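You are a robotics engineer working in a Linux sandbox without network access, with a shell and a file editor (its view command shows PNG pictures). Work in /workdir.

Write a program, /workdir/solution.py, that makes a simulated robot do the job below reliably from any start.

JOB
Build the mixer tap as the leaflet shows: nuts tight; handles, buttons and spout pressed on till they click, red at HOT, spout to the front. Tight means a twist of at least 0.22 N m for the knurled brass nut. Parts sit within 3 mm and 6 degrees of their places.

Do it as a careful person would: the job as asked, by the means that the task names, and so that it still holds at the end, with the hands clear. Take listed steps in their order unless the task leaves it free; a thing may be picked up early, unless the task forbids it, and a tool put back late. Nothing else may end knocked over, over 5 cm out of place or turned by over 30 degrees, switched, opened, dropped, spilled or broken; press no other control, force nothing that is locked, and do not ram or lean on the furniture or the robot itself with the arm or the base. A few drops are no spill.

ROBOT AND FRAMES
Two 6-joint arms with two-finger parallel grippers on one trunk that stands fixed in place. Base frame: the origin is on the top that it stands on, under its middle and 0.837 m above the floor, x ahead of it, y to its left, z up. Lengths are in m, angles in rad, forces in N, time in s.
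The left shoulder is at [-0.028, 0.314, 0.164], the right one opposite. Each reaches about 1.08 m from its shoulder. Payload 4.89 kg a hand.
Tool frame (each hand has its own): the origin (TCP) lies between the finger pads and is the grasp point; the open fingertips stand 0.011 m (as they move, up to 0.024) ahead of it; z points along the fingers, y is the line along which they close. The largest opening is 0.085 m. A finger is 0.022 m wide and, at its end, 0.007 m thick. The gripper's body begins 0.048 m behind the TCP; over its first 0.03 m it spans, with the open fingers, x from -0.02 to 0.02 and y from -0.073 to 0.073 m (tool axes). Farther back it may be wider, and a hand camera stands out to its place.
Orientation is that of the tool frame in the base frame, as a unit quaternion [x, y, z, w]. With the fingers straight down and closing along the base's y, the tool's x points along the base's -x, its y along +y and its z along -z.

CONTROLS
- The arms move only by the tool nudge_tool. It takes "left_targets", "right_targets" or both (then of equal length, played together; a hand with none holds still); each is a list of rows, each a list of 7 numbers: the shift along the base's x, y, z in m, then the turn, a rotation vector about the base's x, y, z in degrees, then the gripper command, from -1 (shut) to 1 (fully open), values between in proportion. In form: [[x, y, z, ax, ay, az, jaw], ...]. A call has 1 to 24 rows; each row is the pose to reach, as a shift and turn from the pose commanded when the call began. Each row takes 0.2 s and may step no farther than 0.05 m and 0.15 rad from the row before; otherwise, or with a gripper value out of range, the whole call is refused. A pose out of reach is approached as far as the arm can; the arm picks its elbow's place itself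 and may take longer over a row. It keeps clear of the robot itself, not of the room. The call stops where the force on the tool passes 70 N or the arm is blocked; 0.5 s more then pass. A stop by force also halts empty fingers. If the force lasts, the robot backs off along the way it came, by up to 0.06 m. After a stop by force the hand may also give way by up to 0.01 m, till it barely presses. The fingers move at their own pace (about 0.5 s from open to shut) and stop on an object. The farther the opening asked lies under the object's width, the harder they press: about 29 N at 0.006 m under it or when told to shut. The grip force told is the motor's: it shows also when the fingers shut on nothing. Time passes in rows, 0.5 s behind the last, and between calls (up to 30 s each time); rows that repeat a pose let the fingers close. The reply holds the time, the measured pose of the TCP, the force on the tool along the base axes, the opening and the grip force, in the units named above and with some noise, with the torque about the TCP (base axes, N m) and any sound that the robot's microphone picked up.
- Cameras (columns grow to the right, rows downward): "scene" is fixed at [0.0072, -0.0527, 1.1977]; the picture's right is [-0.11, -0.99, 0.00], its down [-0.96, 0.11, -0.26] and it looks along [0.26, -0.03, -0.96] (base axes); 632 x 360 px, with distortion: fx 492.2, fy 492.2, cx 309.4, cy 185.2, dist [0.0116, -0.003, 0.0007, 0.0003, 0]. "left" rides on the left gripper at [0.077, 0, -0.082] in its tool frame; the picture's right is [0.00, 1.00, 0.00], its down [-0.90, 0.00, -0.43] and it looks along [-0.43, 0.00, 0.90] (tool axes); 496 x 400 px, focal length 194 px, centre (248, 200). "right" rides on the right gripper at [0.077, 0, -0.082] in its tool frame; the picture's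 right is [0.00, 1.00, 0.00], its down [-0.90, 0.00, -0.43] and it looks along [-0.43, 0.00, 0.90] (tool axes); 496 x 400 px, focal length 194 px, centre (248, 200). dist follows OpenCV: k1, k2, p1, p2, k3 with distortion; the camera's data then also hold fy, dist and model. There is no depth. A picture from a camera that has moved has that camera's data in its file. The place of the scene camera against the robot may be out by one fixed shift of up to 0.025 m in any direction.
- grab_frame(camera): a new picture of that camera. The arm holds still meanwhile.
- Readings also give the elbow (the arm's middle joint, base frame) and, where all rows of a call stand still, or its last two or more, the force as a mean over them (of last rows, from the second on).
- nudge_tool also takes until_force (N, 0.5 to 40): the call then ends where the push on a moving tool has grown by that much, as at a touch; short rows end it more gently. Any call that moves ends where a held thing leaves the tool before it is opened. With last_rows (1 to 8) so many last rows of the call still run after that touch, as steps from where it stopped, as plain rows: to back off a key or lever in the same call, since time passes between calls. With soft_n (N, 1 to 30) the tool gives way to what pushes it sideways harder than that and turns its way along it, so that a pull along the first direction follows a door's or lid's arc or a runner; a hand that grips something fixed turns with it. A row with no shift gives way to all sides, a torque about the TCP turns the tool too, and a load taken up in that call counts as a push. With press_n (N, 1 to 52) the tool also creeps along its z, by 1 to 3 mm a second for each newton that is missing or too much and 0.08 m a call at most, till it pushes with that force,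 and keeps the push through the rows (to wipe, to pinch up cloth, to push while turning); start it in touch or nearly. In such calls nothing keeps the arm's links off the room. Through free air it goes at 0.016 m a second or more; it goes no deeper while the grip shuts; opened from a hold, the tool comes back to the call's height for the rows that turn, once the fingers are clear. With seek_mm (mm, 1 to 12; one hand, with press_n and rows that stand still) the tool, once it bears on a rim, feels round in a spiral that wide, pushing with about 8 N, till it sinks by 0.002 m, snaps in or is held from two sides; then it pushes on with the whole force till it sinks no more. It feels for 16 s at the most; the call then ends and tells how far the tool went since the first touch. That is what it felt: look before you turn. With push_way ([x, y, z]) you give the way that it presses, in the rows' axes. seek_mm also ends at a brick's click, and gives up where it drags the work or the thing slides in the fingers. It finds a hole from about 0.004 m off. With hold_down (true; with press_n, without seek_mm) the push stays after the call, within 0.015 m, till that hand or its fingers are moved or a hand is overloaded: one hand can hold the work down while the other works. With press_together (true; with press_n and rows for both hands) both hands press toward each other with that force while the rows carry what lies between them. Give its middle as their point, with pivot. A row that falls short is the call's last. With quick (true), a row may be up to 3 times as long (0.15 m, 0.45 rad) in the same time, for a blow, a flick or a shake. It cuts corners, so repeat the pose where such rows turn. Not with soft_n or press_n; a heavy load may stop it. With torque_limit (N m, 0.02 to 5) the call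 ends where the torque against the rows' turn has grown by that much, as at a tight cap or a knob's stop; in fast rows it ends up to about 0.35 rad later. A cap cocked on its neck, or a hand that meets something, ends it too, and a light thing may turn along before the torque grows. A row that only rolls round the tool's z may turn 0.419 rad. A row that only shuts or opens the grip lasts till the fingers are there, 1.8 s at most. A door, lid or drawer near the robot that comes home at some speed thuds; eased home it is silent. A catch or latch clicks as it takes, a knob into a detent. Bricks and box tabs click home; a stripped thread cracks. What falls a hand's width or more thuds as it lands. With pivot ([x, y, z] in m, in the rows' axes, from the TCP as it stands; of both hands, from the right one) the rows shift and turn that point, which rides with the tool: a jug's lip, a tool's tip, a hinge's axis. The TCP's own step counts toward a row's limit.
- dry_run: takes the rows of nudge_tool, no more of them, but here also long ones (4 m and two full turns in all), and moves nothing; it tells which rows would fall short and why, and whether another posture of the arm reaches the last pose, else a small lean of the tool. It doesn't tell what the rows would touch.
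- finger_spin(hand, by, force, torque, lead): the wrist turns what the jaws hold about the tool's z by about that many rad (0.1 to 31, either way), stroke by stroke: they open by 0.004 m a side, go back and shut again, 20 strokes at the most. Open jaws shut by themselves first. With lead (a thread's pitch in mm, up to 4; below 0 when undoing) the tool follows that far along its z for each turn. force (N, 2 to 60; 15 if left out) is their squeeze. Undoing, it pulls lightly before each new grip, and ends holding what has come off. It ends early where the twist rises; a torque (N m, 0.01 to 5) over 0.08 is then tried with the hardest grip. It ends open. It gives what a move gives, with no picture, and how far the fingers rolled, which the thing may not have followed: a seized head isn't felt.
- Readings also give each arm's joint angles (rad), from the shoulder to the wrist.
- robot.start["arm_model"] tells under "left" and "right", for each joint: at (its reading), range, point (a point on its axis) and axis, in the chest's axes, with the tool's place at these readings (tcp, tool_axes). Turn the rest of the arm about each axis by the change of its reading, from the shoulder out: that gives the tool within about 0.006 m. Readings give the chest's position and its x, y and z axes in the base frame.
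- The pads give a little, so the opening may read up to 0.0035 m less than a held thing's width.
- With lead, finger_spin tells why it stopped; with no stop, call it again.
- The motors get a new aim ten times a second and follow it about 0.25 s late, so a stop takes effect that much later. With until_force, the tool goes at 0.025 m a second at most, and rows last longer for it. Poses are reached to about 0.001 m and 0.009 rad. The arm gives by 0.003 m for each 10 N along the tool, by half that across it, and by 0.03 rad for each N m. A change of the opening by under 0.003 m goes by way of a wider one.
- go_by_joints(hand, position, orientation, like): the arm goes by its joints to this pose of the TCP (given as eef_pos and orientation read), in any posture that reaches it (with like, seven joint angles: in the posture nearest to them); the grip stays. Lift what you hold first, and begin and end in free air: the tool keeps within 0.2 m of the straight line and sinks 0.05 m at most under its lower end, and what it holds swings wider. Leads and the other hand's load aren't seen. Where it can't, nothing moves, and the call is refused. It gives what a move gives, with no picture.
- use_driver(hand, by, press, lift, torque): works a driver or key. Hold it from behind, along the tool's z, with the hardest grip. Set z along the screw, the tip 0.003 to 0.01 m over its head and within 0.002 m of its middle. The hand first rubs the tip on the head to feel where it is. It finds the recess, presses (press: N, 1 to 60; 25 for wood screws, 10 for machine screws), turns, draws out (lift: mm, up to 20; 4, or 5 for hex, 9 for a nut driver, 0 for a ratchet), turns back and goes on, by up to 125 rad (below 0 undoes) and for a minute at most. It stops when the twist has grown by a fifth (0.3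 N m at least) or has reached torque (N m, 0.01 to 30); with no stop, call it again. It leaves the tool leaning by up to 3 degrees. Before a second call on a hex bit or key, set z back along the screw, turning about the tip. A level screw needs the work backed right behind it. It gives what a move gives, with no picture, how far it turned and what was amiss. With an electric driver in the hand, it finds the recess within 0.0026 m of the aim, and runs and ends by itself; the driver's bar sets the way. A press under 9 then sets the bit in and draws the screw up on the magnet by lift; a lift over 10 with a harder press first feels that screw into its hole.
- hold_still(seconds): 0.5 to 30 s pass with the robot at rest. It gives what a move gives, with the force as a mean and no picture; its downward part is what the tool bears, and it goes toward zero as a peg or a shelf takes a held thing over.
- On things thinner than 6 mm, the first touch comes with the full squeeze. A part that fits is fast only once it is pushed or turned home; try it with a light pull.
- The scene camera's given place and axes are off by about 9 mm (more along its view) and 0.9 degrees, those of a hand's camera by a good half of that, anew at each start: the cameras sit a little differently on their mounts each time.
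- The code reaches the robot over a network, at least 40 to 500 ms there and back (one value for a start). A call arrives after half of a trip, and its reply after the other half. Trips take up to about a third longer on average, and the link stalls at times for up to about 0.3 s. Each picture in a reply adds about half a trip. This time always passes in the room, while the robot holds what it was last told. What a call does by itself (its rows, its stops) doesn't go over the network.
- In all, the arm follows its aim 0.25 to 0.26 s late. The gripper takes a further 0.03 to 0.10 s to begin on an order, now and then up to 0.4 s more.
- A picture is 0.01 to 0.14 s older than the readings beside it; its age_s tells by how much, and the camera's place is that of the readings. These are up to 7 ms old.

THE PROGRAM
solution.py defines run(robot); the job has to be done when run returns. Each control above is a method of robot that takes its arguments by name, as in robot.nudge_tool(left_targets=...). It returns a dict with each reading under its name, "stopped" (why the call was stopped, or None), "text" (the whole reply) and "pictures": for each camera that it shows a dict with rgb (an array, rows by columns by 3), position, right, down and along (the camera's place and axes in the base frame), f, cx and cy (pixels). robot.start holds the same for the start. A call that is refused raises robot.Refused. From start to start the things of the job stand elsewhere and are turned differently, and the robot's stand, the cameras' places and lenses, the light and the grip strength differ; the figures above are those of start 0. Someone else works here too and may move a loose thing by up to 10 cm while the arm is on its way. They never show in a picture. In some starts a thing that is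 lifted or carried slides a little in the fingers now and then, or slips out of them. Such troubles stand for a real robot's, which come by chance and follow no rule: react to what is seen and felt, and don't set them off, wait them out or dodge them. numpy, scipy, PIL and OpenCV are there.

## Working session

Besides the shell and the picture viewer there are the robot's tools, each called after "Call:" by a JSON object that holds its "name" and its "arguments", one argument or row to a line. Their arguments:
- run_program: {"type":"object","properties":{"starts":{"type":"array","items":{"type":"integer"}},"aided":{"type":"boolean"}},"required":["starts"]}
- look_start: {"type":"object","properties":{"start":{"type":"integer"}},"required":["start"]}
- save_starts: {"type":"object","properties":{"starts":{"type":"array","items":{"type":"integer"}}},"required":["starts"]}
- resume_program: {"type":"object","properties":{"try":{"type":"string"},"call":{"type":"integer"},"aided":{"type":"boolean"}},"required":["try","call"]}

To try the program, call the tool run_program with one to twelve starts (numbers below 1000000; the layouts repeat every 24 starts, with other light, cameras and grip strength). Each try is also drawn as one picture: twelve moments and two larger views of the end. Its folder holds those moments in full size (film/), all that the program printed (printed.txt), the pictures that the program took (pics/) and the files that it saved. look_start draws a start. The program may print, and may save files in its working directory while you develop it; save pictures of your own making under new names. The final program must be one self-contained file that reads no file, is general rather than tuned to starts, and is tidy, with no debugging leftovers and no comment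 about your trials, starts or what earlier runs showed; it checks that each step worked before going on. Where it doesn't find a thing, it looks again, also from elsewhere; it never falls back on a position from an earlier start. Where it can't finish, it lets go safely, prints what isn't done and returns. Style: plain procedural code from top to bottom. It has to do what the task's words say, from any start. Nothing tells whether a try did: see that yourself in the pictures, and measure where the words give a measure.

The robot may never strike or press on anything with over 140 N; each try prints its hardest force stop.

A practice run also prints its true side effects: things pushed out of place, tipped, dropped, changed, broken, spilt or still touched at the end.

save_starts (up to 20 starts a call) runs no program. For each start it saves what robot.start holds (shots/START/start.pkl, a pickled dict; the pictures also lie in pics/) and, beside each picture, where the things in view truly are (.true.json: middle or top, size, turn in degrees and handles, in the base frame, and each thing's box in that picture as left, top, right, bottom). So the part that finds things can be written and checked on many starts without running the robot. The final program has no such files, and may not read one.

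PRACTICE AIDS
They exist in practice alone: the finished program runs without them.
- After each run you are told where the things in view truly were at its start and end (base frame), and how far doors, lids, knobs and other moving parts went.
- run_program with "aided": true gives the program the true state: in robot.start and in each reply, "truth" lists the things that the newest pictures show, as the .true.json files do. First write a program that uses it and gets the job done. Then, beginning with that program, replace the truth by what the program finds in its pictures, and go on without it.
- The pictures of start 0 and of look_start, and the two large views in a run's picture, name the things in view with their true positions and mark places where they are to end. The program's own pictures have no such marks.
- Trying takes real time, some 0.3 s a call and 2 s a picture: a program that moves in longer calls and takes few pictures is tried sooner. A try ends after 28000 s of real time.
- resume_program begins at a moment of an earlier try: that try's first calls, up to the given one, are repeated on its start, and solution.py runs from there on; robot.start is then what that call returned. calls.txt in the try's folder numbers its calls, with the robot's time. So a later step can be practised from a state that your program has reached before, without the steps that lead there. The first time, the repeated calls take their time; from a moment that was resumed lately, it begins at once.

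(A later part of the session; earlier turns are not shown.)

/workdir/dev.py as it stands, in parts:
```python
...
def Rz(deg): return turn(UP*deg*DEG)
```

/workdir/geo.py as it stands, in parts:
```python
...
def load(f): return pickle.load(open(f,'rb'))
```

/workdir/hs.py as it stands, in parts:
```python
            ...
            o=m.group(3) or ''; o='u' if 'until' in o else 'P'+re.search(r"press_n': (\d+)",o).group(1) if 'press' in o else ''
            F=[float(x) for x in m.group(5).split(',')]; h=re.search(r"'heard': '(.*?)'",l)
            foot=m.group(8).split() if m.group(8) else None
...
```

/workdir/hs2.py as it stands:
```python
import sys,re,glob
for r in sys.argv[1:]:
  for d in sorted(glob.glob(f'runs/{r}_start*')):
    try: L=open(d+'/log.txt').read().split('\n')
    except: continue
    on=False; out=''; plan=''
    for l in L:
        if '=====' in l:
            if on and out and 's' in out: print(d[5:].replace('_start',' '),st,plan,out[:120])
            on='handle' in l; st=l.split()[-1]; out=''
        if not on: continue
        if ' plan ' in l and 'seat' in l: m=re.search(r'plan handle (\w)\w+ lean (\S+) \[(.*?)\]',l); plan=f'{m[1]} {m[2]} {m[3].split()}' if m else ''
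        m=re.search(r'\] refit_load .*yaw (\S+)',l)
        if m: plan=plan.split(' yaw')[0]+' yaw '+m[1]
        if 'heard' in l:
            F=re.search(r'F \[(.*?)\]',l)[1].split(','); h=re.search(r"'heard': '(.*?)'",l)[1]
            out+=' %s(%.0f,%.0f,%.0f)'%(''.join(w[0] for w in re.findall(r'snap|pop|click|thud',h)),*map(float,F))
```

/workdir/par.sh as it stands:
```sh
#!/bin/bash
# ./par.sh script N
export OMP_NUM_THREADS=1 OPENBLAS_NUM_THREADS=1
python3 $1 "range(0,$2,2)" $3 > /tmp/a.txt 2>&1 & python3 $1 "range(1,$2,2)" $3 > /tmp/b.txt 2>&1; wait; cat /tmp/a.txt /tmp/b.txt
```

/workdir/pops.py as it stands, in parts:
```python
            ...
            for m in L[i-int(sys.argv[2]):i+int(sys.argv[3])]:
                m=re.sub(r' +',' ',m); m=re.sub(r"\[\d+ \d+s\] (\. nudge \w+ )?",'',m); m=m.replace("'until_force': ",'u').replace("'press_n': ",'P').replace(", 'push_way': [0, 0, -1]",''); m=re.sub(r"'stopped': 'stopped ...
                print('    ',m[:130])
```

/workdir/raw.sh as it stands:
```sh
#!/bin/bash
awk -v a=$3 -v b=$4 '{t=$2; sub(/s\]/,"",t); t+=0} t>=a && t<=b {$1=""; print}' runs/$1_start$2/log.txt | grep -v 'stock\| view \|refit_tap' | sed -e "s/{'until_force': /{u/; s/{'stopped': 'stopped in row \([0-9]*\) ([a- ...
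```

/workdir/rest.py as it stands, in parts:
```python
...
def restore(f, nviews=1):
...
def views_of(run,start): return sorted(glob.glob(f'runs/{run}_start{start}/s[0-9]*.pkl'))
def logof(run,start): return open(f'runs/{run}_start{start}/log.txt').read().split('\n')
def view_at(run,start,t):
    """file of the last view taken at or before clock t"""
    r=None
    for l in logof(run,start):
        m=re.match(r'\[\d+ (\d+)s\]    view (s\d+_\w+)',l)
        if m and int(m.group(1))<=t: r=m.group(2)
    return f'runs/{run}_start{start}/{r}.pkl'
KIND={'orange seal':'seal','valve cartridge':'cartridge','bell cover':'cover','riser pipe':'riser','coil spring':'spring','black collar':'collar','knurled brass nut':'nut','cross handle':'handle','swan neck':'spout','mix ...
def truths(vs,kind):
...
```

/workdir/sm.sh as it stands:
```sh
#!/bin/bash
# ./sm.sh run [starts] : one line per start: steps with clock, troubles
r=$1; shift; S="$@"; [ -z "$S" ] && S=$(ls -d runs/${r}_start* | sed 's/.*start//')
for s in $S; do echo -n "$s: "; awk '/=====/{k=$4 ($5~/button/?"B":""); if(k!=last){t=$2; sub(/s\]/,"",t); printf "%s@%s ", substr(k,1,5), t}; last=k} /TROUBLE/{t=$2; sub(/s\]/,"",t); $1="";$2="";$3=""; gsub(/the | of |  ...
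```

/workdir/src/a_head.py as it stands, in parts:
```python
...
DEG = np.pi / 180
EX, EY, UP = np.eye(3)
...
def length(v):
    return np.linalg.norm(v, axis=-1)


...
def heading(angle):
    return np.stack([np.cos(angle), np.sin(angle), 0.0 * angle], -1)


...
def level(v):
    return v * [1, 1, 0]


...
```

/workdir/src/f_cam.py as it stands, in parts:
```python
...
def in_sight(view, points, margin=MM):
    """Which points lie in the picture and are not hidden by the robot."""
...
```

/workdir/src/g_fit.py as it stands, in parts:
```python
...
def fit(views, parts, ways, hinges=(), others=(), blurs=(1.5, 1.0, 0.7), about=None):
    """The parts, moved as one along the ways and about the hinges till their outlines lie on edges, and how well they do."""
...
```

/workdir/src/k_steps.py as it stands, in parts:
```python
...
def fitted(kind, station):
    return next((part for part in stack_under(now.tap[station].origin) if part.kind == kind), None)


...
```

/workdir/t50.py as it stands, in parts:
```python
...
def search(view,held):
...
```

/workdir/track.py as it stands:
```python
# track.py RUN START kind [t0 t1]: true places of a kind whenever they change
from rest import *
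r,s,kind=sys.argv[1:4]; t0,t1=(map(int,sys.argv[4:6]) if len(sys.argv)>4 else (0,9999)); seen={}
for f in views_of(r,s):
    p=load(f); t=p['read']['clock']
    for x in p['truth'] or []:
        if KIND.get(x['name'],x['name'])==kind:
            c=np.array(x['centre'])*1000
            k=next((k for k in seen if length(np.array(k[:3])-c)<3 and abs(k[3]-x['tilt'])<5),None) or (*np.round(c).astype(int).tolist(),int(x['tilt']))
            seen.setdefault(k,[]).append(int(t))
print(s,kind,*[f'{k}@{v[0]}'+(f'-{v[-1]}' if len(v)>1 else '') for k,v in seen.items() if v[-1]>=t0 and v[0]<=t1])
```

```bash
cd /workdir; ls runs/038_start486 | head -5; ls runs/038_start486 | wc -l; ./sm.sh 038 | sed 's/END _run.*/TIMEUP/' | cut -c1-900
```

```text
calls.txt
film.png
log.txt
printed.txt
s001_right.pkl
153
481: SV seal@87 cartr@248 riser@318 nut@357 tight@404 nut@506 tight@551 nut@669 tight@737 cover@864 <968 a part has slid in finger> sd handl@1052 <1116 handle does not click on> <1163 handle does not click on> <1209 handle does not click on> <1256 handle does not click on> <1301 handle does not click on> <1351 handle does not click on> <1404 a part slipped out finger> SV sd redB@1637 <1662 a part slipped out finger> sd blueB@1768 sprin@1822 sd colla@1948 spout@2001 END 2062s]
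485: SV seal@84 cartr@213 sd sd riser@389 nut@436 tight@484 nut@571 tight@619 nut@706 <867 nut does not go down to i> <992 nut does not go down to i> tight@1043 cover@1147 handl@1252 redB@1350 blueB@1407 sprin@1447 colla@1504 spout@1552 END 1623s]
486: SV seal@97 cartr@243 riser@328 nut@371 tight@422 nut@523 tight@582 nut@675 <714 a part slipped out finger> tight@810 cover@926 sd <1066 a part slipped out finger> handl@1216 <1278 handle does not click on> <1336 handle does not click on> <1391 handle does not click on> <1439 handle does not click on> <1495 handle does not click on> <1552 handle does not click on> <1609 handle does not click on> <1709 a part slipped out finger> sd redB@1883 sd sd <2045 red button lies other way> <2050 red button lies other way> <2071 red button lies other way> <2076 red button lies other way> <2098 red button not where it w> <2156 red button not where it w> SV <2349 red button not where it w> SV TIMEUP
487: SV seal@96 cartr@233 riser@316 <345 something in way hand> <355 something in way hand> <365 something in way hand> sd <540 riser does not go down to> <661 riser does not go down to> <779 riser does not go down to> sd <954 riser does not go down to> <1070 riser does not go down to> <1192 riser does not go down to> sd <1257 something in way hand> <1267 something in way hand> <1277 something in way hand> <1277 something in way hand> sd END 1294s]
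488: SV seal@83 cartr@214 sd sd riser@402 nut@441 tight@487 nut@582 tight@628 nut@719 <760 a part slipped out finger> SV perch? SV <960 right arm does not get th> <998 no nut can be got hold of> perch? SV <1127 no nut can be got hold of> perch? SV <1206 right arm does not get th> <1245 no nut can be got hold of> perch? SV <1366 no nut can be got hold of> perch? SV <1520 no nut can be got hold of> perch? SV <1636 no nut can be got hold of> perch? SV <1758 no nut can be got hold of> perch? SV <1912 no nut can be got hold of> perch? SV <2030 no nut can be got hold of> perch? SV <2158 no nut can be got hold of> perch? SV <2280 no nut can be got hold of> <2280 no nut can be got hold of> END 2296s]
489: SV seal@102 <234 a part slipped out finger> cartr@301 riser@387 nut@430 tight@498 nut@608 <634 a part slipped out finger> tight@715 nut@819 tight@898 cover@1012 handl@1128 <1254 handle does not click on> <1307 handle does not click on> <1362 handle does not click on> <1413 handle does not click on> <1466 handle does not click on> redB@1503 <1544 a part slipped out finger> blueB@1614 sprin@1662 colla@1739 spout@1798 <1827 a part slipped out finger> <1926 a part slipped out finger> <2145 spout does not click on> <2152 spout not where it was> SV TIMEUP
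490: SV seal@87 cartr@227 riser@321 nut@362 tight@412 nut@532 tight@582 nut@674 tight@751 cover@886 <963 cover not where it was> handl@1061 redB@1166 blueB@1228 sprin@1270 colla@1362 sd spout@1465 END 1517s]
492: SV seal@97 cartr@238 riser@354 nut@395 tight@448 nut@545 tight@607 nut@712 sd tight@875 cover@1019 handl@1127 redB@1232 blueB@1296 sprin@1344 DRAG SV sd sd colla@1707 spout@1754 END 1837s]
493: SV seal@101 cartr@257 sd sd riser@506 nut@556 tight@612 nut@716 tight@772 nut@875 sd tight@1033 cover@1144 handl@1274 redB@1386 blueB@1448 <1454 left arm held up on its w> <1462 left arm held up on its w> sprin@1525 colla@1598 spout@1660 END 1729s]
494: SV seal@148 <163 left arm held up on its w> cartr@264 sd riser@392 nut@431 tight@487 nut@583 tight@630 nut@723 tight@793 cover@896 sd handl@1046 redB@1142 blueB@1194 sprin@1234 colla@1311 spout@1371 <1433 spout does not click on> <1437 spout not where it was> SV <1725 spout does not click on> <1731 spout not where it was> SV <1822 right arm does not get th> <1929 something in way hand> <1938 something in way hand> sd <2025 something in way hand> <2154 spout does not click on> <2160 spout not where it was> SV <2390 left arm held up on its w> TIMEUP
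496: SV seal@106 cartr@262 riser@364 nut@411 <433 a part has slid in finger> <434 a part slipped out finger> tight@517 nut@627 <654 a part slipped out finger> tight@740 nut@873 sd tight@1022 cover@1149 <1269 a part slipped out finger> handl@1365 redB@1535 blueB@1606 sprin@1662 sd perch? <1838 spring has not stayed in > DRAG <1875 spring not where it was> SV perch? SV <2226 right arm does not get th> TIMEUP
497: SV seal@99 cartr@245 riser@334 nut@384 tight@456 nut@554 tight@637 nut@745 <781 a part slipped out finger> tight@875 cover@988 handl@1140 <1269 handle does not click on> <1330 handle does not click on> <1384 handle does not click on> <1436 handle does not click on> <1487 handle does not click on> redB@1620 blueB@1672 sprin@1721 colla@1776 spout@1834 END 1906s]
```

```bash
cd /workdir && ./raw.sh 038 481 1085 1120 130 | head -32; python3 hs2.py 038 | cut -c1-150
```

```text
1088s] R 3 [360.7 23.8 157.6] F [0.7 -0.3 0.2] w 0.036
1089s] R 4 {u5} [360.8 24.7 146. ] F [0.9 0.1 -0.7] w 0.036 foot [-0.8 0.9 113. ]
1090s] R 3 {u5} [361. 24.8 136.5] F [0.3 0.4 0.1] w 0.036 foot [-0.6 1. 103.5]
1091s] R 2 [361.6 24.2 136.3] F [-0.9 -0.7 -0.8] w 0.036
1094s] R 23 {u3.5} [361.5 24.3 127.4] F [1.5 0.5 -1.6] w 0.036 foot [-0.1 0.5 94.4] TOUCH10
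1096s] R 6 {p10.0} [361.1 25. 115.1] F [-1.0 4.4 6.7] w 0.036 foot [-0.4 1.2 82.1] snap
1096s] seated foot [-0.4 1.2 82.1] clicked True
1096s] press_home
1098s] R 6 {p14.0} [361.9 25.1 114.8] F [-1.5 2.9 13.8] w 0.036 foot [0.4 1.4 81.8]
1098s] R 2 [361.3 24.5 110.8] F [-0.3 -0.2 -0.7] w 0.0462 pop
1100s] R 2 [361.3 24.5 110.9] F [-0.5 0.2 0.5] w 0.0462
1101s] R 2 [360. 24.3 150. ] F [0.8 0.5 0.8] w 0.0466
1101s] FINGERTIPS handle
1102s] R 1 [359.1 27.8 154.7] F [-0.6 0.2 -0.9] w 0.0466
1103s] R 2 [359. 27.8 154.6] F [0.7 0.0 0.2] w 0.0
1104s] R 2 {u5} [360. 28.2 150.4] F [0.1 -0.5 0.3] w 0.0
1105s] R 3 {u5} [360.1 28.2 142.1] F [-0.4 0.2 -0.8] w 0.0
1106s] R 2 [359.5 27.4 142.2] F [0.6 1.0 0.8] w 0.0
1107s] R 2 [359.3 28.7 141.1] F [0.1 -0.3 0.0] w 0.0
1108s] R 2 [359.3 28.7 141.1] F [0.4 -0.1 0.0] w 0.0
1109s] R 2 [358.6 27.9 141.2] F [0.8 -1.1 -0.8] w 0.0
1111s] R 9 {u3.5} [359.2 28.3 135.8] F [0.0 -0.8 0.1] w 0.0 TOUCH7
1113s] R 6 {p13.0} [359.5 28.3 135.6] F [-0.3 -2.3 12.3] w 0.0 snap
1115s] R 5 [358.5 27.5 152.7] F [0.4 -0.1 0.1] w 0.0 pop
1116s] R 2 [358.5 27.5 152.6] F [-0.3 -1.5 -0.2] w 0.0463
1116s] TROUBLE the handle does not click on
1116s] ===== handle 1
1116s] plan handle R lean 0 [0. 0.] open 51 tilt 0 [360. 26.6 82. ] world -0 -0 seat
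1118s] R 2 [360.5 26.8 146.5] F [0.2 -0.1 0.6] w 0.0518
1119s] colour 0.83 score 0.48 handle
1119s] closer [-0.2 1.1 0. ] TRUTH-est [0.2 -0.7 0.5] tilt 0 yaw -15.0
1120s] R 1 [359.9 27.5 146.3] F [0.1 0.1 0.4] w 0.0518
038 481 1 r 7 ['0.', '0.'] yaw -15.0  s(-1,4,7) p(-0,-0,-1) s(-0,-2,12) p(0,-0,0)
038 481 1 r 0 ['0.', '0.'] yaw -15.0  s(0,-0,1) p(-0,0,-2) s(-2,3,-2) p(-0,-1,1) s(-0,-2,12) p(0,-0,0)
038 481 1 r 0 ['0.', '0.'] yaw -15.0  s(-0,2,-3) p(1,-0,-0) s(0,0,12) p(0,0,-0)
038 481 1 r 0 ['0.', '0.'] yaw -15.0  s(-2,3,10) p(-0,-0,0) s(-0,-1,13) p(0,-1,0)
038 481 1 r 0 ['0.', '0.'] yaw -15.0  s(-2,3,6) p(-0,0,-1) s(0,-3,14) p(-0,0,0)
038 481 1 r 0 ['0.', '0.'] yaw -15.0  s(-1,0,8) p(1,0,-0) s(-0,-0,12) p(-1,0,0)
038 481 1 r 0 ['0.', '0.'] yaw -15.0  s(-1,-1,4) p(0,-1,-1) s(-1,2,-2)
038 481 3 l 0 ['0.', '0.'] yaw -105.0  s(-1,-4,8)
038 485 1 l 0 ['0.', '0.'] yaw 91.0  s(-6,4,8)
038 485 3 r 7 ['0.', '0.'] yaw 90.0  s(-0,4,15)
038 486 1 l 7 ['0.', '0.'] yaw -68.0  s(1,2,14) p(1,-1,-0) s(-3,0,13) p(0,0,0)
038 486 1 l 0 ['0.', '0.'] yaw -68.0  s(0,-0,-0) p(0,0,-0) s(-1,3,10) p(-0,-0,0) s(-2,2,13) p(0,-0,1)
038 486 1 l 0 ['0.', '0.'] yaw -68.0  s(-4,0,14) p(1,-1,1) s(-2,3,13) p(0,-0,-0)
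038 486 1 l 0 ['0.', '0.'] yaw -68.0  s(0,-1,-3) p(-0,-1,0) s(-0,1,2) p(1,-0,-0)
038 486 1 l 0 ['0.', '0.'] yaw -68.0  s(-2,2,11) p(1,1,-0) s(-2,4,13) p(1,0,0)
038 486 1 l 0 ['0.', '0.'] yaw -68.0  s(1,0,2) p(1,-0,-1) s(-7,8,9) p(1,1,-0) s(-2,3,12) p(-0,-0,0)
038 486 1 l 0 ['0.', '0.'] yaw -68.0  s(0,0,1) p(0,0,-1) s(-4,0,10) p(0,-0,0) s(0,1,13) p(0,-0,0)
038 486 1 l 0 ['0.', '0.'] yaw -68.0  s(-3,-0,9) p(0,0,-1) s(0,-0,3)
038 486 3 r 0 ['0.', '0.'] yaw -68.0  s(2,0,0)
038 489 1 l 7 ['0.', '0.'] yaw -93.0  s(1,-2,0)
038 489 3 r 7 ['0.', '0.'] yaw -4.0  s(-2,2,-2) p(0,-0,-0) s(0,-0,1) p(-0,0,-1)
038 489 3 r 0 ['0.', '0.'] yaw -4.0  s(-1,-2,8) p(-0,-0,0) s(-2,-2,13) p(-1,-0,0)
038 489 3 r 0 ['0.', '0.'] yaw -4.0  s(-2,1,-2) p(-0,-0,0) s(-3,-2,13) p(-1,0,-1)
038 489 3 r 0 ['0.', '0.'] yaw -4.0  s(-1,-1,3) p(0,-0,-1) s(-2,-2,13) p(0,0,-0) s(-2,-2,12) p(1,0,0)
038 489 3 r 0 ['0.', '0.'] yaw -4.0  s(-0,4,7) p(-0,1,-1) s(-0,-1,2) p(-0,-0,0)
038 489 3 r 0 ['0.', '0.'] yaw -4.0  s(-1,0,0) p(-0,0,-1) s(2,-1,-5)
038 490 1 r 7 ['0.', '0.'] yaw 2.0  s(-4,0,6)
038 490 3 r 7 ['0.', '0.'] yaw 2.0  s(1,-4,13)
038 492 1 l 7 ['0.', '0.'] yaw -121.0  s(-4,-2,11)
038 492 3 r 7 ['0.', '0.'] yaw -31.0  s(-2,1,6)
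038 493 1 r 7 ['0.', '0.'] yaw 34.0  s(-9,-1,15)
038 493 3 r 7 ['0.', '0.'] yaw -56.0  s(6,0,13)
038 494 1 r 7 ['0.', '0.'] yaw -4.0  s(-7,1,9)
038 494 3 r 7 ['0.', '0.'] yaw -4.0  s(2,1,2)
038 496 1 r 7 ['0.', '0.'] yaw 9.0  s(3,-4,10)
038 496 3 r 0 ['0.', '0.'] yaw 9.0  s(0,-0,1)
038 497 1 r 7 ['0.', '0.'] yaw -12.0  s(-2,2,-1)
038 497 3 r 7 ['0.', '0.'] yaw -12.0  s(-2,-1,12) p(1,0,-1) s(-4,-2,13) p(-1,0,1)
038 497 3 r 0 ['0.', '0.'] yaw -12.0  s(1,4,2) p(0,-0,-1) s(3,-2,-3) p(0,1,-1) s(-4,-1,13) p(-1,-0,0)
038 497 3 r 0 ['0.', '0.'] yaw -12.0  s(-3,-5,11) p(-0,-1,0) s(-2,1,12) p(0,-0,0)
038 497 3 r 0 ['0.', '0.'] yaw -12.0  s(1,-2,2) p(0,0,-0) s(-3,-2,13) p(-0,-1,-0)
038 497 3 r 0 ['0.', '0.'] yaw -12.0  s(-2,-7,13) p(0,-0,-1) s(-2,1,12) p(1,1,-1)
038 497 3 r 0 ['0.', '0.'] yaw -12.0  s(0,0,1)
```

```bash
cd /workdir && cat > t66.py <<'EOF'
# per handle station: pop rate and true poses of what is under it
from rest import *
for run in ('035','037','038'):
  for d in sorted(glob.glob(f'runs/{run}_start*')):
    st=int(d.split('start')[1]); L=logof(run,st); cur=None; S={}
    for l in L:
        if '=====' in l: cur=int(l.split()[-1]) if 'handle' in l else None
        if cur:
            s=S.setdefault(cur,dict(s=0,p=0,v=[]))
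            if 'heard' in l: h=re.search(r"'heard': '(.*?)'",l)[1]; s['s']+='snap' in h; s['p']+='pop' in h
            if '   view' in l: s['v'].append(l.split()[-1])
    S={k:s for k,s in S.items() if s['s']}
    if not S: continue
    fs=views_of(run,st); last=max(int(s['v'][-1][1:4]) for s in S.values()); TT=[]
    for f in fs[17:last]:
        p=load(f); TT.append((int(os.path.basename(f)[1:4]),p['truth'] or []))
    for k,s in S.items():
        n=int(s['v'][-1][1:4]); T=[t for i,x in TT if i<=n for t in x]
        b=[t for t in T if t['name']=='mixer body'][-1]; c=np.array(b['centre'])+heading(np.array(b['yaw']*DEG))*0.076*(k-2); R=Rz(b['yaw']); o=''
        for name in ('valve cartridge','bell cover','cross handle'):
            x=[t for t in T if t['name']==name and length(level(np.array(t['centre'])-c))<0.006 and t['centre'][2]<{'v':.078,'b':.07,'c':.1}[name[0]]]
            if x: t=x[-1]; o+=' | %s %s t%s y%d'%(name[:5],np.round((np.array(t['centre'])-level(c))@R*1e3,1),t['tilt'],(t['yaw']-b['yaw'])%90)
        print(run,st,k,'s%d p%d'%(s['s'],s['p']),re.sub(' +',' ',o),flush=True)
EOF
timeout 500 python3 t66.py | sort -t p -k2 -n | awk '{print}' | sort -k5.2n
```

```text
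035 313 1 s1 p0  | valve [-0.4 -0.8 76. ] t0 y41 | bell [ 0.6 -0.5 65. ] t0 y51
035 313 3 s1 p0  | valve [ 0.1 1.8 75. ] t0 y41 | bell [-0.6 0.5 63. ] t0 y39 | cross [ 0.4 0.8 96. ] t0 y0
035 318 1 s2 p2  | valve [-0.7 -0.3 74. ] t0 y10 | bell [ 0.6 0.3 63. ] t0 y41 | cross [-0.3 0.6 95. ] t0 y0
035 318 3 s1 p1  | valve [-0.6 -0.3 74. ] t0 y16 | bell [-1.2 1. 63. ] t0 y9 | cross [-0.2 0.7 95. ] t0 y0
035 320 1 s1 p0  | valve [-0.5 -1. 74. ] t0 y83 | bell [ 0.3 -0.4 63. ] t0 y31 | cross [ 0.3 -0.4 96. ] t0 y0
035 320 3 s1 p0  | valve [-0.3 0.4 74. ] t0 y37 | bell [-0.3 0.4 63. ] t0 y30
035 322 1 s1 p0  | valve [-1.1 -0.3 74. ] t0 y77 | bell [-0.1 -0.3 63. ] t0 y17 | cross [-0. 0.7 96. ] t0 y0
035 322 3 s1 p0  | valve [ 0.1 0.3 74. ] t0 y47 | bell [ 1. -0.7 63. ] t0 y51 | cross [ 0. -0.7 96. ] t0 y0
035 324 1 s1 p0  | valve [-0.2 -0.1 74. ] t0 y51 | bell [ 0.7 0.4 63. ] t0 y60 | cross [-0.2 -0.1 96. ] t0 y0
035 324 3 s2 p2  | valve [ 1. 0.6 74. ] t0 y74 | bell [ 0.7 -0.8 63. ] t0 y68
035 325 1 s2 p2  | valve [-0.3 -0.4 74. ] t0 y30 | bell [-1.1 0.1 63. ] t0 y26 | cross [-0.3 -0.4 95. ] t0 y1
035 325 3 s2 p2  | valve [ 0.3 0.4 74. ] t0 y5 | bell [-0.6 1. 63. ] t0 y23 | cross [ 0.3 0.4 95. ] t0 y0
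035 326 1 s1 p0  | valve [-0.2 -0.3 74. ] t0 y0 | bell [-0.2 -0.3 63. ] t0 y49 | cross [ 0.8 -0.2 96. ] t0 y1
035 328 1 s1 p0  | valve [-0.9 0. 74. ] t0 y25 | bell [ 0.2 0.9 63. ] t0 y49 | cross [-0.9 0. 96. ] t0 y0
035 328 3 s1 p0  | valve [-1. 0.3 74. ] t0 y25 | bell [-0. 0.1 63. ] t0 y68 | cross [-0. 0.1 96. ] t0 y0
035 329 1 s1 p0  | valve [ 0.5 -0.7 76. ] t0 y50 | bell [ 0.3 0.3 65. ] t0 y72 | cross [ 0.5 -0.7 97. ] t0 y0
037 336 1 s1 p0  | valve [-0.2 -0.3 74. ] t0 y28 | bell [-0.2 -0.3 63. ] t0 y67 | cross [-0.2 -0.3 96. ] t0 y0
037 336 3 s19 p18  | valve [ 0.3 -2. 74. ] t0 y56 | bell [-0.2 -0.7 63. ] t0 y41 | cross [-0.2 -0.7 96. ] t0 y0
037 338 1 s1 p0  | valve [ 0.8 -0.2 74. ] t0 y79 | bell [-0.2 -0.4 63. ] t0 y47 | cross [-0.2 -0.4 96. ] t0 y0Traceback (most recent call last):
  File "/workdir/t66.py", line 14, in <module>
    fs=views_of(run,st); last=max(int(s['v'][-1][1:4]) for s in S.values()); TT=[]
                              ~~~^^^^^^^^^^^^^^^^^^^^^^^^^^^^^^^^^^^^^^^^^^
  File "/workdir/t66.py", line 14, in <genexpr>
    fs=views_of(run,st); last=max(int(s['v'][-1][1:4]) for s in S.values()); TT=[]
                                  ~~~^^^^^^^^^^^^^^^^^
ValueError: invalid literal for int() with base 10: 'EG)'
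```

```bash
cd /workdir && sed -i "s/if '   view' in l: s\['v'\]/if '\]    view s' in l: s['v']/; s/for run in ('035','037','038')/for run in ('037','038')/" t66.py && timeout 500 python3 t66.py | sed 's/ t0//g; s/valve/v/; s/bell/b/; s/cross/h/' | sort -k5.3n; for f in runs/03[578]_start*/log.txt; do grep -B1 "'heard': '[^']*pop" $f | grep -v "^--" | awk 'NR%2==1{split($0,a," w "); pw=substr(a[2],1,5)} NR%2==0{split($0,a," w "); print pw, substr(a[2],1,5)}'; done | awk '{printf "%.2f->%.2f\n",$1,$2}' | sort | uniq -c
```

```text
037 336 1 s1 p0  | v [-0.2 -0.3 74. ] y28 | b [-0.2 -0.3 63. ] y67 | h [-0.2 -0.3 96. ] y0
037 338 1 s1 p0  | v [ 0.8 -0.2 74. ] y79 | b [-0.2 -0.4 63. ] y47 | h [-0.2 -0.4 96. ] y0
037 340 1 s1 p0  | v [-0.2 0.7 74. ] y30 | b [-0.3 1.7 63. ] y46
037 351 1 s1 p0  | v [ 0.2 0.5 74. ] y56 | b [ 1.2 0.6 63. ] y80
037 354 1 s1 p0  | v [-1.1 0.6 74. ] y31 | b [-1.1 0.6 63. ] y42 | h [-0.4 -0.2 96. ] y0
037 354 3 s1 p0  | v [-0.3 0.9 74. ] y34 | b [-0.3 -0.5 63. ] y14 | h [-0.3 -0.5 96. ] y0
037 356 1 s1 p0  | v [-1. -0.7 74. ] y22 | b [-0. 0.3 63. ] y86 | h [-0. -0.7 96. ] y0
038 481 3 s1 p0  | v [ 0.4 0.8 75. ] y43 | b [ 0.7 -0.2 63. ] y16 | h [ 0.7 -0.2 96. ] y1
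038 485 1 s1 p0  | v [-0. -0.7 74. ] y74 | b [ 1. 0.3 63. ] y83 | h [-0. 0.3 96. ] y89
038 485 3 s1 p0  | v [ 0. -0.3 74. ] y48 | b [ 1. -1.3 63. ] y18
038 486 3 s1 p0  | v [-0.6 -0.3 74. ] y8 | b [-1.5 0.1 63. ] y83
038 489 1 s1 p0  | v [ 0.8 -0.2 74. ] y26 | b [-0.2 -0.3 63. ] y58 | h [-0.2 -0.3 96. ] y0
038 490 1 s1 p0  | v [-0.1 -0.3 74. ] y3 | b [-1.1 -1.3 63. ] y0 | h [-0.1 -0.3 96. ] y1
038 490 3 s1 p0  | v [ 0.1 0.3 74. ] y48 | b [ 1.1 0.3 63. ] y32 | h [ 0.1 0.3 96. ] y0
038 492 1 s1 p0  | v [ 0.7 0.4 74. ] y89 | b [ 0.2 1.3 63. ] y60 | h [ 0.2 1.3 96. ] y0
038 492 3 s1 p0  | v [ 0.2 0.1 74. ] y51 | b [ 0.7 -0.8 63. ] y53 | h [ 0.2 0.1 96. ] y89
038 493 1 s1 p0  | v [-0.3 -0.4 74. ] y30 | b [-0. -1.8 63. ] y24 | h [ 0.6 -1. 96. ] y1
038 493 3 s1 p0  | v [-0.3 -0.4 74. ] y68 | b [ 0.3 0.4 63. ] y24 | h [-0.3 -0.4 96. ] t1 y0
038 494 1 s1 p0  | v [-0.2 -0.3 74. ] y3 | b [ 0.8 0.8 63. ] y64 | h [ 0.8 -0.2 96. ] y0
038 494 3 s1 p0  | v [ 1.2 0.4 74. ] y19 | b [ 0.2 0.3 63. ] y6 | h [ 0.2 0.3 96. ] y0
038 496 1 s1 p0  | v [-0.9 0. 74. ] y26 | b [-0.9 0. 63. ] y64 | h [-0.9 0. 96. ] y0
038 496 3 s1 p0  | v [-1. 0.3 74. ] y25 | b [-0. 0.1 63. ] y65
038 497 1 s1 p0  | v [ 0.3 0.3 76. ] y77 | b [-0.7 0.1 65. ] y72 | h [ 0.5 -0.7 97. ] y0
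037 340 3 s3 p2  | v [ 0.2 -0.7 74. ] y3 | b [ 1.2 0.4 63. ] y21 | h [ 0.2 0.3 96. ] y0
037 358 3 s2 p2  | v [ 0.2 -1. 74. ] y19 | b [-0.8 -1.1 63. ] y55 | h [ 0.2 -1. 96. ] y0
037 356 3 s8 p7  | v [ 0. -0.3 74. ] y48 | b [ 0. 0.7 63. ] y76 | h [ 0. 0.7 96. ] y89
037 358 1 s8 p7  | v [-0.1 -1. 74. ] y78 | b [-0.1 0. 63. ] y67 | h [-0.1 0. 96. ] y0
038 497 3 s12 p11  | v [ 0.7 -0.1 75. ] y52 | b [ 0.7 -0.1 63. ] y38 | h [ 0.7 -0.1 96. ] y1
038 489 3 s13 p12  | v [ 0.2 0.3 74. ] y16 | b [ 0.1 1.3 63. ] y9 | h [ 0.2 0.3 96. ] y0
038 481 1 s15 p14  | v [ 0.3 0.4 76. ] y40 | b [ 0.6 -0.5 65. ] y56 | h [ 0.6 -0.5 97. ] y0
037 347 1 s16 p15  | v [-0.2 0.6 74. ] y87 | b [-0.3 -0.3 63. ] y25 | h [-0.3 -0.3 96. ] y0
037 336 3 s19 p18  | v [ 0.3 -2. 74. ] y56 | b [-0.2 -0.7 63. ] y41 | h [-0.2 -0.7 96. ] y0
038 486 1 s19 p18  | v [-1.1 -1.2 74. ] y10 | b [ 0.2 -0.7 63. ] y40 | h [-0.7 -0.3 96. ] y0
037 339 1 s20 p19  | v [-0.1 -0. 74. ] y29 | b [-0.1 -0. 63. ] y87 | h [-0.1 -0. 96. ] y0
037 347 3 s20 p20  | v [ 0.3 0.3 74. ] y34 | b [ 0.4 1.3 63. ] y64
037 339 3 s21 p21  | v [ 0.1 -1.3 74. ] y29 | b [-1. -2.2 63. ] y7
     23 0.00->0.00
      1 0.01->0.01
      3 0.02->0.02
      2 0.02->0.03
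      1 0.03->0.03
      9 0.04->0.00
     81 0.04->0.04
     53 0.04->0.05
      8 0.05->0.00
      1 0.05->0.04
```

```bash
cd /workdir && for s in 318 324 325; do echo "== $s"; awk '/===== handle/{on=1} on && /=====|heard|PLACED (handle|red|blue)/{$1=""; print}' runs/035_start$s/log.txt | sed -e "s/{'until_force': /{u/; s/'stopped': 'stopped in row \([0-9]*\) ([a-z]* hand): touch'/TOUCH\1/; s/ \. nudge//; s/  */ /g; s/, 'push_way': \[0, 0, -1\]//; s/'press_n': /p/; s/\[ /[/g; s/'heard': //" | cut -c1-130 | head -24; python3 track.py 035 $s handle 1100 3000 | tail -4; done
```

```text
== 318
 1050s] ===== handle 1
 1097s] right 6 {p14.0} [255. -78.6 114. ] F [-6.0, -0.9, 14.2] w 0.0355 foot [0.1 0.3 81. ] {'snap'}
 1100s] right 2 [254.3 -78.7 114.1] F [0.4, 0.1, 0.3] w 0.0458 {'pop'}
 1101s] right 2 [254.1 -78.7 114.6] F [-0.8, -0.1, 1.6] w 0.0361 {'snap'}
 1105s] right 2 [254.1 -78.7 114.6] F [0.6, -0.3, -0.6] w 0.0462 {'pop'}
 1108s] PLACED handle TRUTH-est [-1. -0.3 -1.5] tilt 0 yaw 22.0
 1108s] ===== handle 3
 1147s] right 6 {p10.0} [194.2 61.2 114.3] F [1.2, 2.7, 3.1] w 0.0358 foot [0.2 0.3 81.6] {'snap'}
 1154s] right 2 [194.2 61.2 114.2] F [-1.0, 0.3, -0.5] w 0.0461 {'pop'}
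 1162s] PLACED handle TRUTH-est [0.2 -0.1 -1.5] tilt 0 yaw 22.0
 1162s] ===== red button 1
 1213s] ===== red button 1
 1285s] left 6 {p10.0} [254.8 -76.4 131.8] F [-4.5, 2.9, 9.5] w 0.0172 foot [-0.8 -0. 105.2] {'snap'}
 1296s] PLACED red button TRUTH-est [-0.3 -0.2 0. ] tilt 0 yaw -75.0
 1296s] ===== blue button 3
 1350s] right 6 {p10.0} [194. 66.9 132.5] F [-3.9, 2.7, 10.0] w 0.0174 foot [-0.4 0.7 105. ] {'snap'}
 1361s] PLACED blue button
 1361s] ===== spring 2
 1436s] ===== spring 2
 1470s] ===== spring 2
 1555s] ===== spring 2
 1619s] ===== collar 2
 1672s] ===== spout 2
 1722s] ===== spout 2
318 handle (377, -391, 25, 0)@13-1117 (252, -78, 95, 0)@1107-1849 (208, 91, 135, 0)@1136 (195, 63, 95, 0)@1162-1849
== 324
 1133s] ===== handle 1
 1196s] left 6 {p10.0} [190. 24.5 113.6] F [0.8, -5.2, 6.3] w 0.0361 foot [-0.3 -0.6 80.9] {'snap'}
 1208s] PLACED handle TRUTH-est [-0.3 0.4 -0.5] tilt 0 yaw -120.0
 1208s] ===== handle 3
 1260s] right 6 {p10.0} [322.6 -55.4 114.3] F [-4.1, 4.6, 7.4] w 0.0362 foot [0.1 0.4 80.9] {'snap'}
 1267s] right 2 [322.9 -56.6 114.4] F [0.5, 0.7, 0.3] w 0.0462 {'pop'}
 1269s] right 2 [322.4 -55.6 114.9] F [1.0, 3.8, 0.2] w 0.0361 {'snap'}
 1273s] right 2 [322.4 -55.6 114.8] F [-0.4, 0.4, -0.8] w 0.046 {'pop'}
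 1276s] PLACED handle TRUTH-est [-132. 76.5 -0.5] tilt 0 yaw -120.0
 1276s] ===== red button 1
 1340s] ===== red button 1
 1383s] left 12 {u3.5} [192. 25.8 132. ] F [0.5, -0.7, 0.7] w 0.0178 foot [-0.3 0.1 105.1] {TOUCH10, 'snap'}
 1395s] PLACED red button TRUTH-est [-0.5 0.4 0. ] tilt 0 yaw -47.0
 1395s] ===== blue button 3
 1438s] left 6 {p10.0} [324.4 -51.1 128.8] F [-1.4, 1.4, 9.9] w 0.0172 foot [0.6 -0.6 101.2] {'snap'}
 1444s] left 9 {u2.5} [325. -50.9 130.8] F [0.6, -0.2, 1.3] w 0.0172 foot [1.2 -0.4 103.2] {'pop'}
 1448s] left 6 {p14.0} [324.1 -50.8 128.4] F [-2.4, 2.2, 14.5] w 0.0172 foot [0.3 -0.3 100.8] {'snap'}
 1451s] left 2 [324.2 -50.8 128.9] F [-1.1, 0.3, -0.2] w 0.0271 {'pop'}
 1454s] left 9 {u2.5} [324.2 -51. 129.1] F [-0.3, -0.3, 2.1] w 0.0177 foot [0.3 -0.4 101.5] {TOUCH2, 'snap'}
 1489s] ===== blue button 3
 1489s] ===== blue button 3
 1615s] ===== blue button 3
 1748s] ===== blue button 3
 1884s] ===== blue button 3
324 handle (378, -391, 25, 0)@14-1143 (199, -5, 136, 1)@1168 (190, 23, 96, 0)@1207-1884
== 325
 1367s] ===== handle 1
 1407s] right 6 {p6.0} [215.2 -68.7 114. ] F [4.5, -1.9, 5.2] w 0.036 foot [0.6 -0.3 81. ] {'snap'}
 1411s] right 2 [215.2 -68.7 114. ] F [0.3, 0.0, 0.5] w 0.0461 {'pop'}
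 1412s] right 2 [215.1 -68.7 114.5] F [-0.6, -0.5, 0.4] w 0.0359 {'snap'}
 1416s] right 2 [215.1 -68.7 114.5] F [-0.3, -0.3, 0.0] w 0.0466 {'pop'}
 1418s] PLACED handle TRUTH-est [0. 0.3 -1.5] tilt 0 yaw -55.0
 1418s] ===== handle 3
 1462s] right 6 {p10.0} [342.5 14.8 113.6] F [-3.4, 3.4, 10.3] w 0.0359 foot [0.4 1.4 80.2] {'snap'}
 1468s] right 2 [343.3 14.3 113.9] F [0.5, -0.2, 1.0] w 0.0461 {'pop'}
 1470s] right 2 [342.2 14.8 114.4] F [-2.6, 1.5, 0.1] w 0.036 {'snap'}
 1473s] right 2 [342.2 14.8 114.4] F [-0.7, -0.8, -0.1] w 0.0464 {'pop'}
 1476s] PLACED handle TRUTH-est [0.5 0.2 -1.5] tilt 0 yaw -56.0
 1476s] ===== red button 1
 1523s] ===== red button 1
 1576s] ===== red button 1
 1612s] left 12 {u3.5} [217.1 -69.5 131.6] F [1.0, -0.7, -2.3] w 0.0172 foot [0.1 -0.5 105.1] {TOUCH10, 'snap'}
 1621s] PLACED red button TRUTH-est [0. 0. 0.] tilt 0 yaw -74.0
 1621s] ===== blue button 3
 1650s] ===== blue button 3
 1669s] ===== blue button 3
 1686s] ===== blue button 3
 1698s] ===== blue button 3
 1710s] ===== blue button 3
 1722s] ===== blue button 3
325 handle (370, -403, 25, 0)@15-1374 (364, -482, 25, 0)@23-1423 (244, -74, 138, 1)@1392 (217, -69, 95, 0)@1418-1736 (347, 46, 136, 3)@1446 (343, 17, 95, 0)@1475-1736
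```

```bash
cd /workdir && cat > t67.py <<'EOF'
# cartridge offset against its tightened nut, by vision, and pops
from rest import *
D=[(r,int(d.split('start')[1])) for r in ('035','037','038') for d in sorted(glob.glob(f'runs/{r}_start*'))]
for i in eval(sys.argv[1]):
    run,st=D[i]; L=logof(run,st); cur=None; S={}; W={1:[],3:[]}; step=None
    for l in L:
        if '=====' in l: w=l.split(); step=(w[3],int(w[-1])); cur=step[1] if 'handle' in l else None; turned=False
        if step and step[0]=='tighten' and 'twist' in l: turned=True
        if ']    view s' in l and step and step[1]!=2 and (step[0]=='tighten' and turned or step[0]=='cover'): W[step[1]].append(l.split()[-1])
        if cur:
            s=S.setdefault(cur,dict(s=0,p=0))
            if "'heard'" in l: h=re.search(r"'heard': '(.*?)'",l)[1]; s['s']+='snap' in h; s['p']+='pop' in h
    for k,s in S.items():
        if not s['s']: continue
        o=[]
        for n in W[k][:5]:
            try: v,=restore(f'runs/{run}_start{st}/{n}.pkl')
            except Exception as e: continue
            nut,c=fitted('nut',k),fitted('cartridge',k)
            if fitted('cover',k) or length(v.place-nut.origin)>0.23 or not in_sight(v,(nut.origin+.02*UP)[None])[0]: continue
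            nut.origin[2]=0.0485
            (a,),sa=fit([v],[nut],[EX,EY],[],[c]); (b,),sb=fit([v],[c],[EX,EY],[],[a])
            if min(sa,sb)>0.4: o.append((b.origin-a.origin)[:2]*1e3)
        if o: print('%.2f'%length(np.mean(o,0)),run,st,k,'POP %d'%s['p'] if s['p'] else '-',re.sub(r'\s+',' ',str(np.round(o,1))),flush=True)
EOF
timeout 500 ./par.sh t67.py 36 | sort -n; python3 - <<'EOF'
from rest import *
p=load(view_at('038',486,1275)); print([t for t in p['truth'] if 'handle' in t['name'] or 'valve' in t['name']][:3])
EOF
```

```text
0.10 037 354 3 - [[-0.2 -0.3] [ 0.4 -0.2] [ 0.1 0.3]]
0.13 038 496 1 - [[ 0.3 -0.4] [-0.1 0.6]]
0.17 038 494 1 - [[ 0.3 -0.1] [-0.4 0.4]]
0.18 038 489 1 - [[-0.6 -0.8] [ 0.3 0.6]]
0.22 035 318 3 POP 1 [[-0.1 0.2]]
0.22 038 481 1 POP 14 [[ 0.3 -0.4] [ 0.1 0.4]]
0.32 037 340 1 - [[ 0. -0.7] [-0. 1.3]]
0.36 038 481 3 - [[ 0.5 0.1] [ 0.6 0.1] [-0. -0.4]]
0.37 035 313 1 - [[ 0.4 -0.5] [ 0.2 0.1]]
0.37 035 328 1 - [[ 0.7 -0.5] [-0.8 -0.2]]
0.41 038 496 3 - [[ 0.1 -0.4]]
0.44 035 328 3 - [[-0.3 0.1] [ 1.2 -0. ]]
0.55 037 354 1 - [[-1.1 0.3] [ 0.4 0.5]]
0.59 035 313 3 - [[ 0.1 -0.7] [ 0.8 0. ]]
0.60 038 492 1 - [[-0.8 -0.7] [ 0.5 -0.5]]
0.61 035 320 1 - [[-0. 0.4] [ 1.2 -0.6]]
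0.62 038 489 3 POP 12 [[ 0.4 -0.7] [ 0.7 1.3]]
0.63 038 492 3 - [[-1. -0.8] [-0.8 0.2] [-0. 1.1]]
0.65 038 486 1 POP 18 [[-1.4 -0.8] [ 0.8 -0.3]]
0.66 038 493 3 - [[-0.2 -1.6] [ 0.3 0.3]]
0.67 037 351 1 - [[ 0.3 -0.4] [-1.5 -0.1]]
0.68 035 325 1 POP 2 [[-0.6 0.2] [-0.7 0.3]]
0.74 038 497 1 - [[ 0.5 -0.8] [ 0.8 1.6]]
0.75 038 493 1 - [[-0.2 -1.2] [-0.3 -0.2]]
0.83 037 339 1 POP 19 [[-0. -0.7] [-0.1 -0.8] [-1.1 -0.7]]
0.84 035 318 1 POP 2 [[-0.6 -0.9] [ 1.5 -0.6]]
0.84 035 329 1 - [[ 0.2 -0.9] [ 0.9 -0.4]]
0.86 035 322 3 - [[-0.5 -0.7]]
0.86 035 324 1 - [[-1.1 -0.1] [-0.6 -0.3]]
0.89 038 485 3 - [[-1.1 0.7] [ 0.2 0.9]]
0.90 035 322 1 - [[0.4 0.8]]
0.93 038 497 3 POP 11 [[-1.1 0.9] [ 0.2 0.8]]
0.95 037 339 3 POP 21 [[ 1. -0.5] [-2.5 -0.7]]
1.01 038 490 1 - [[-0.1 1. ]]
1.03 035 324 3 POP 2 [[-0.9 -1.6] [ 0.5 -0.4]]
1.08 037 336 1 - [[ 0.2 -2.1] [ 0.7 0.1]]
1.14 038 485 1 - [[-1.4 0.8] [-0.5 0.5]]
1.28 038 486 3 - [[-1.3 -0. ]]
1.30 038 494 3 - [[ 0. -1.2] [-0.6 -2.7] [-0.7 -0.8] [-0.1 -0.3]]
1.53 037 347 3 POP 20 [[-1.9 -3.2] [ 0. 0.2] [-2.6 1.8]]
1.53 037 356 3 POP 7 [[-0.1 -1.9] [-1.8 0.5] [-1.1 -2. ]]
1.54 037 347 1 POP 15 [[-0.1 -2.1] [-1.1 -0.8]]
1.58 035 326 1 - [[-1.8 0.1] [-0.9 1.2] [-2. -0.9]]
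1.90 037 356 1 - [[-1.7 -1.4] [-1.4 -0.7]]
1.94 037 340 3 POP 2 [[-1.3 0.6] [-2.4 -1.6]]
1.95 035 325 3 POP 2 [[0.1 2. ] [0.8 1.8]]
1.95 037 338 1 - [[ 1.6 0.2] [ 2.3 -0.7]]
2.17 037 358 3 POP 2 [[-1.7 -1.4]]
2.43 037 336 3 POP 18 [[ 0.5 -1.3] [-0.9 -3.5]]
2.48 035 320 3 - [[ 0.9 0.1] [-5.4 -2.1]]
2.95 038 490 3 - [[-1.2 -2.7]]
3.00 037 358 1 POP 7 [[-2.3 -1.9]]
[{'name': 'valve cartridge', 'centre': [0.253, -0.078, 0.074], 'size': [0.025, 0.025, 0.052], 'yaw': -58.0, 'tilt': 0, 'foot_top_z': [0.048, 0.101]}, {'name': 'valve cartridge', 'centre': [0.195, 0.063, 0.074], 'size': [0.025, 0.025, 0.052], 'yaw': 120.0, 'tilt': 0, 'foot_top_z': [0.048, 0.101]}, {'name': 'cross handle', 'centre': [0.279, -0.088, 0.135], 'size': [0.057, 0.057, 0.029], 'yaw': -68.0, 'tilt': 1, 'foot_top_z': [0.12, 0.15]}]
```

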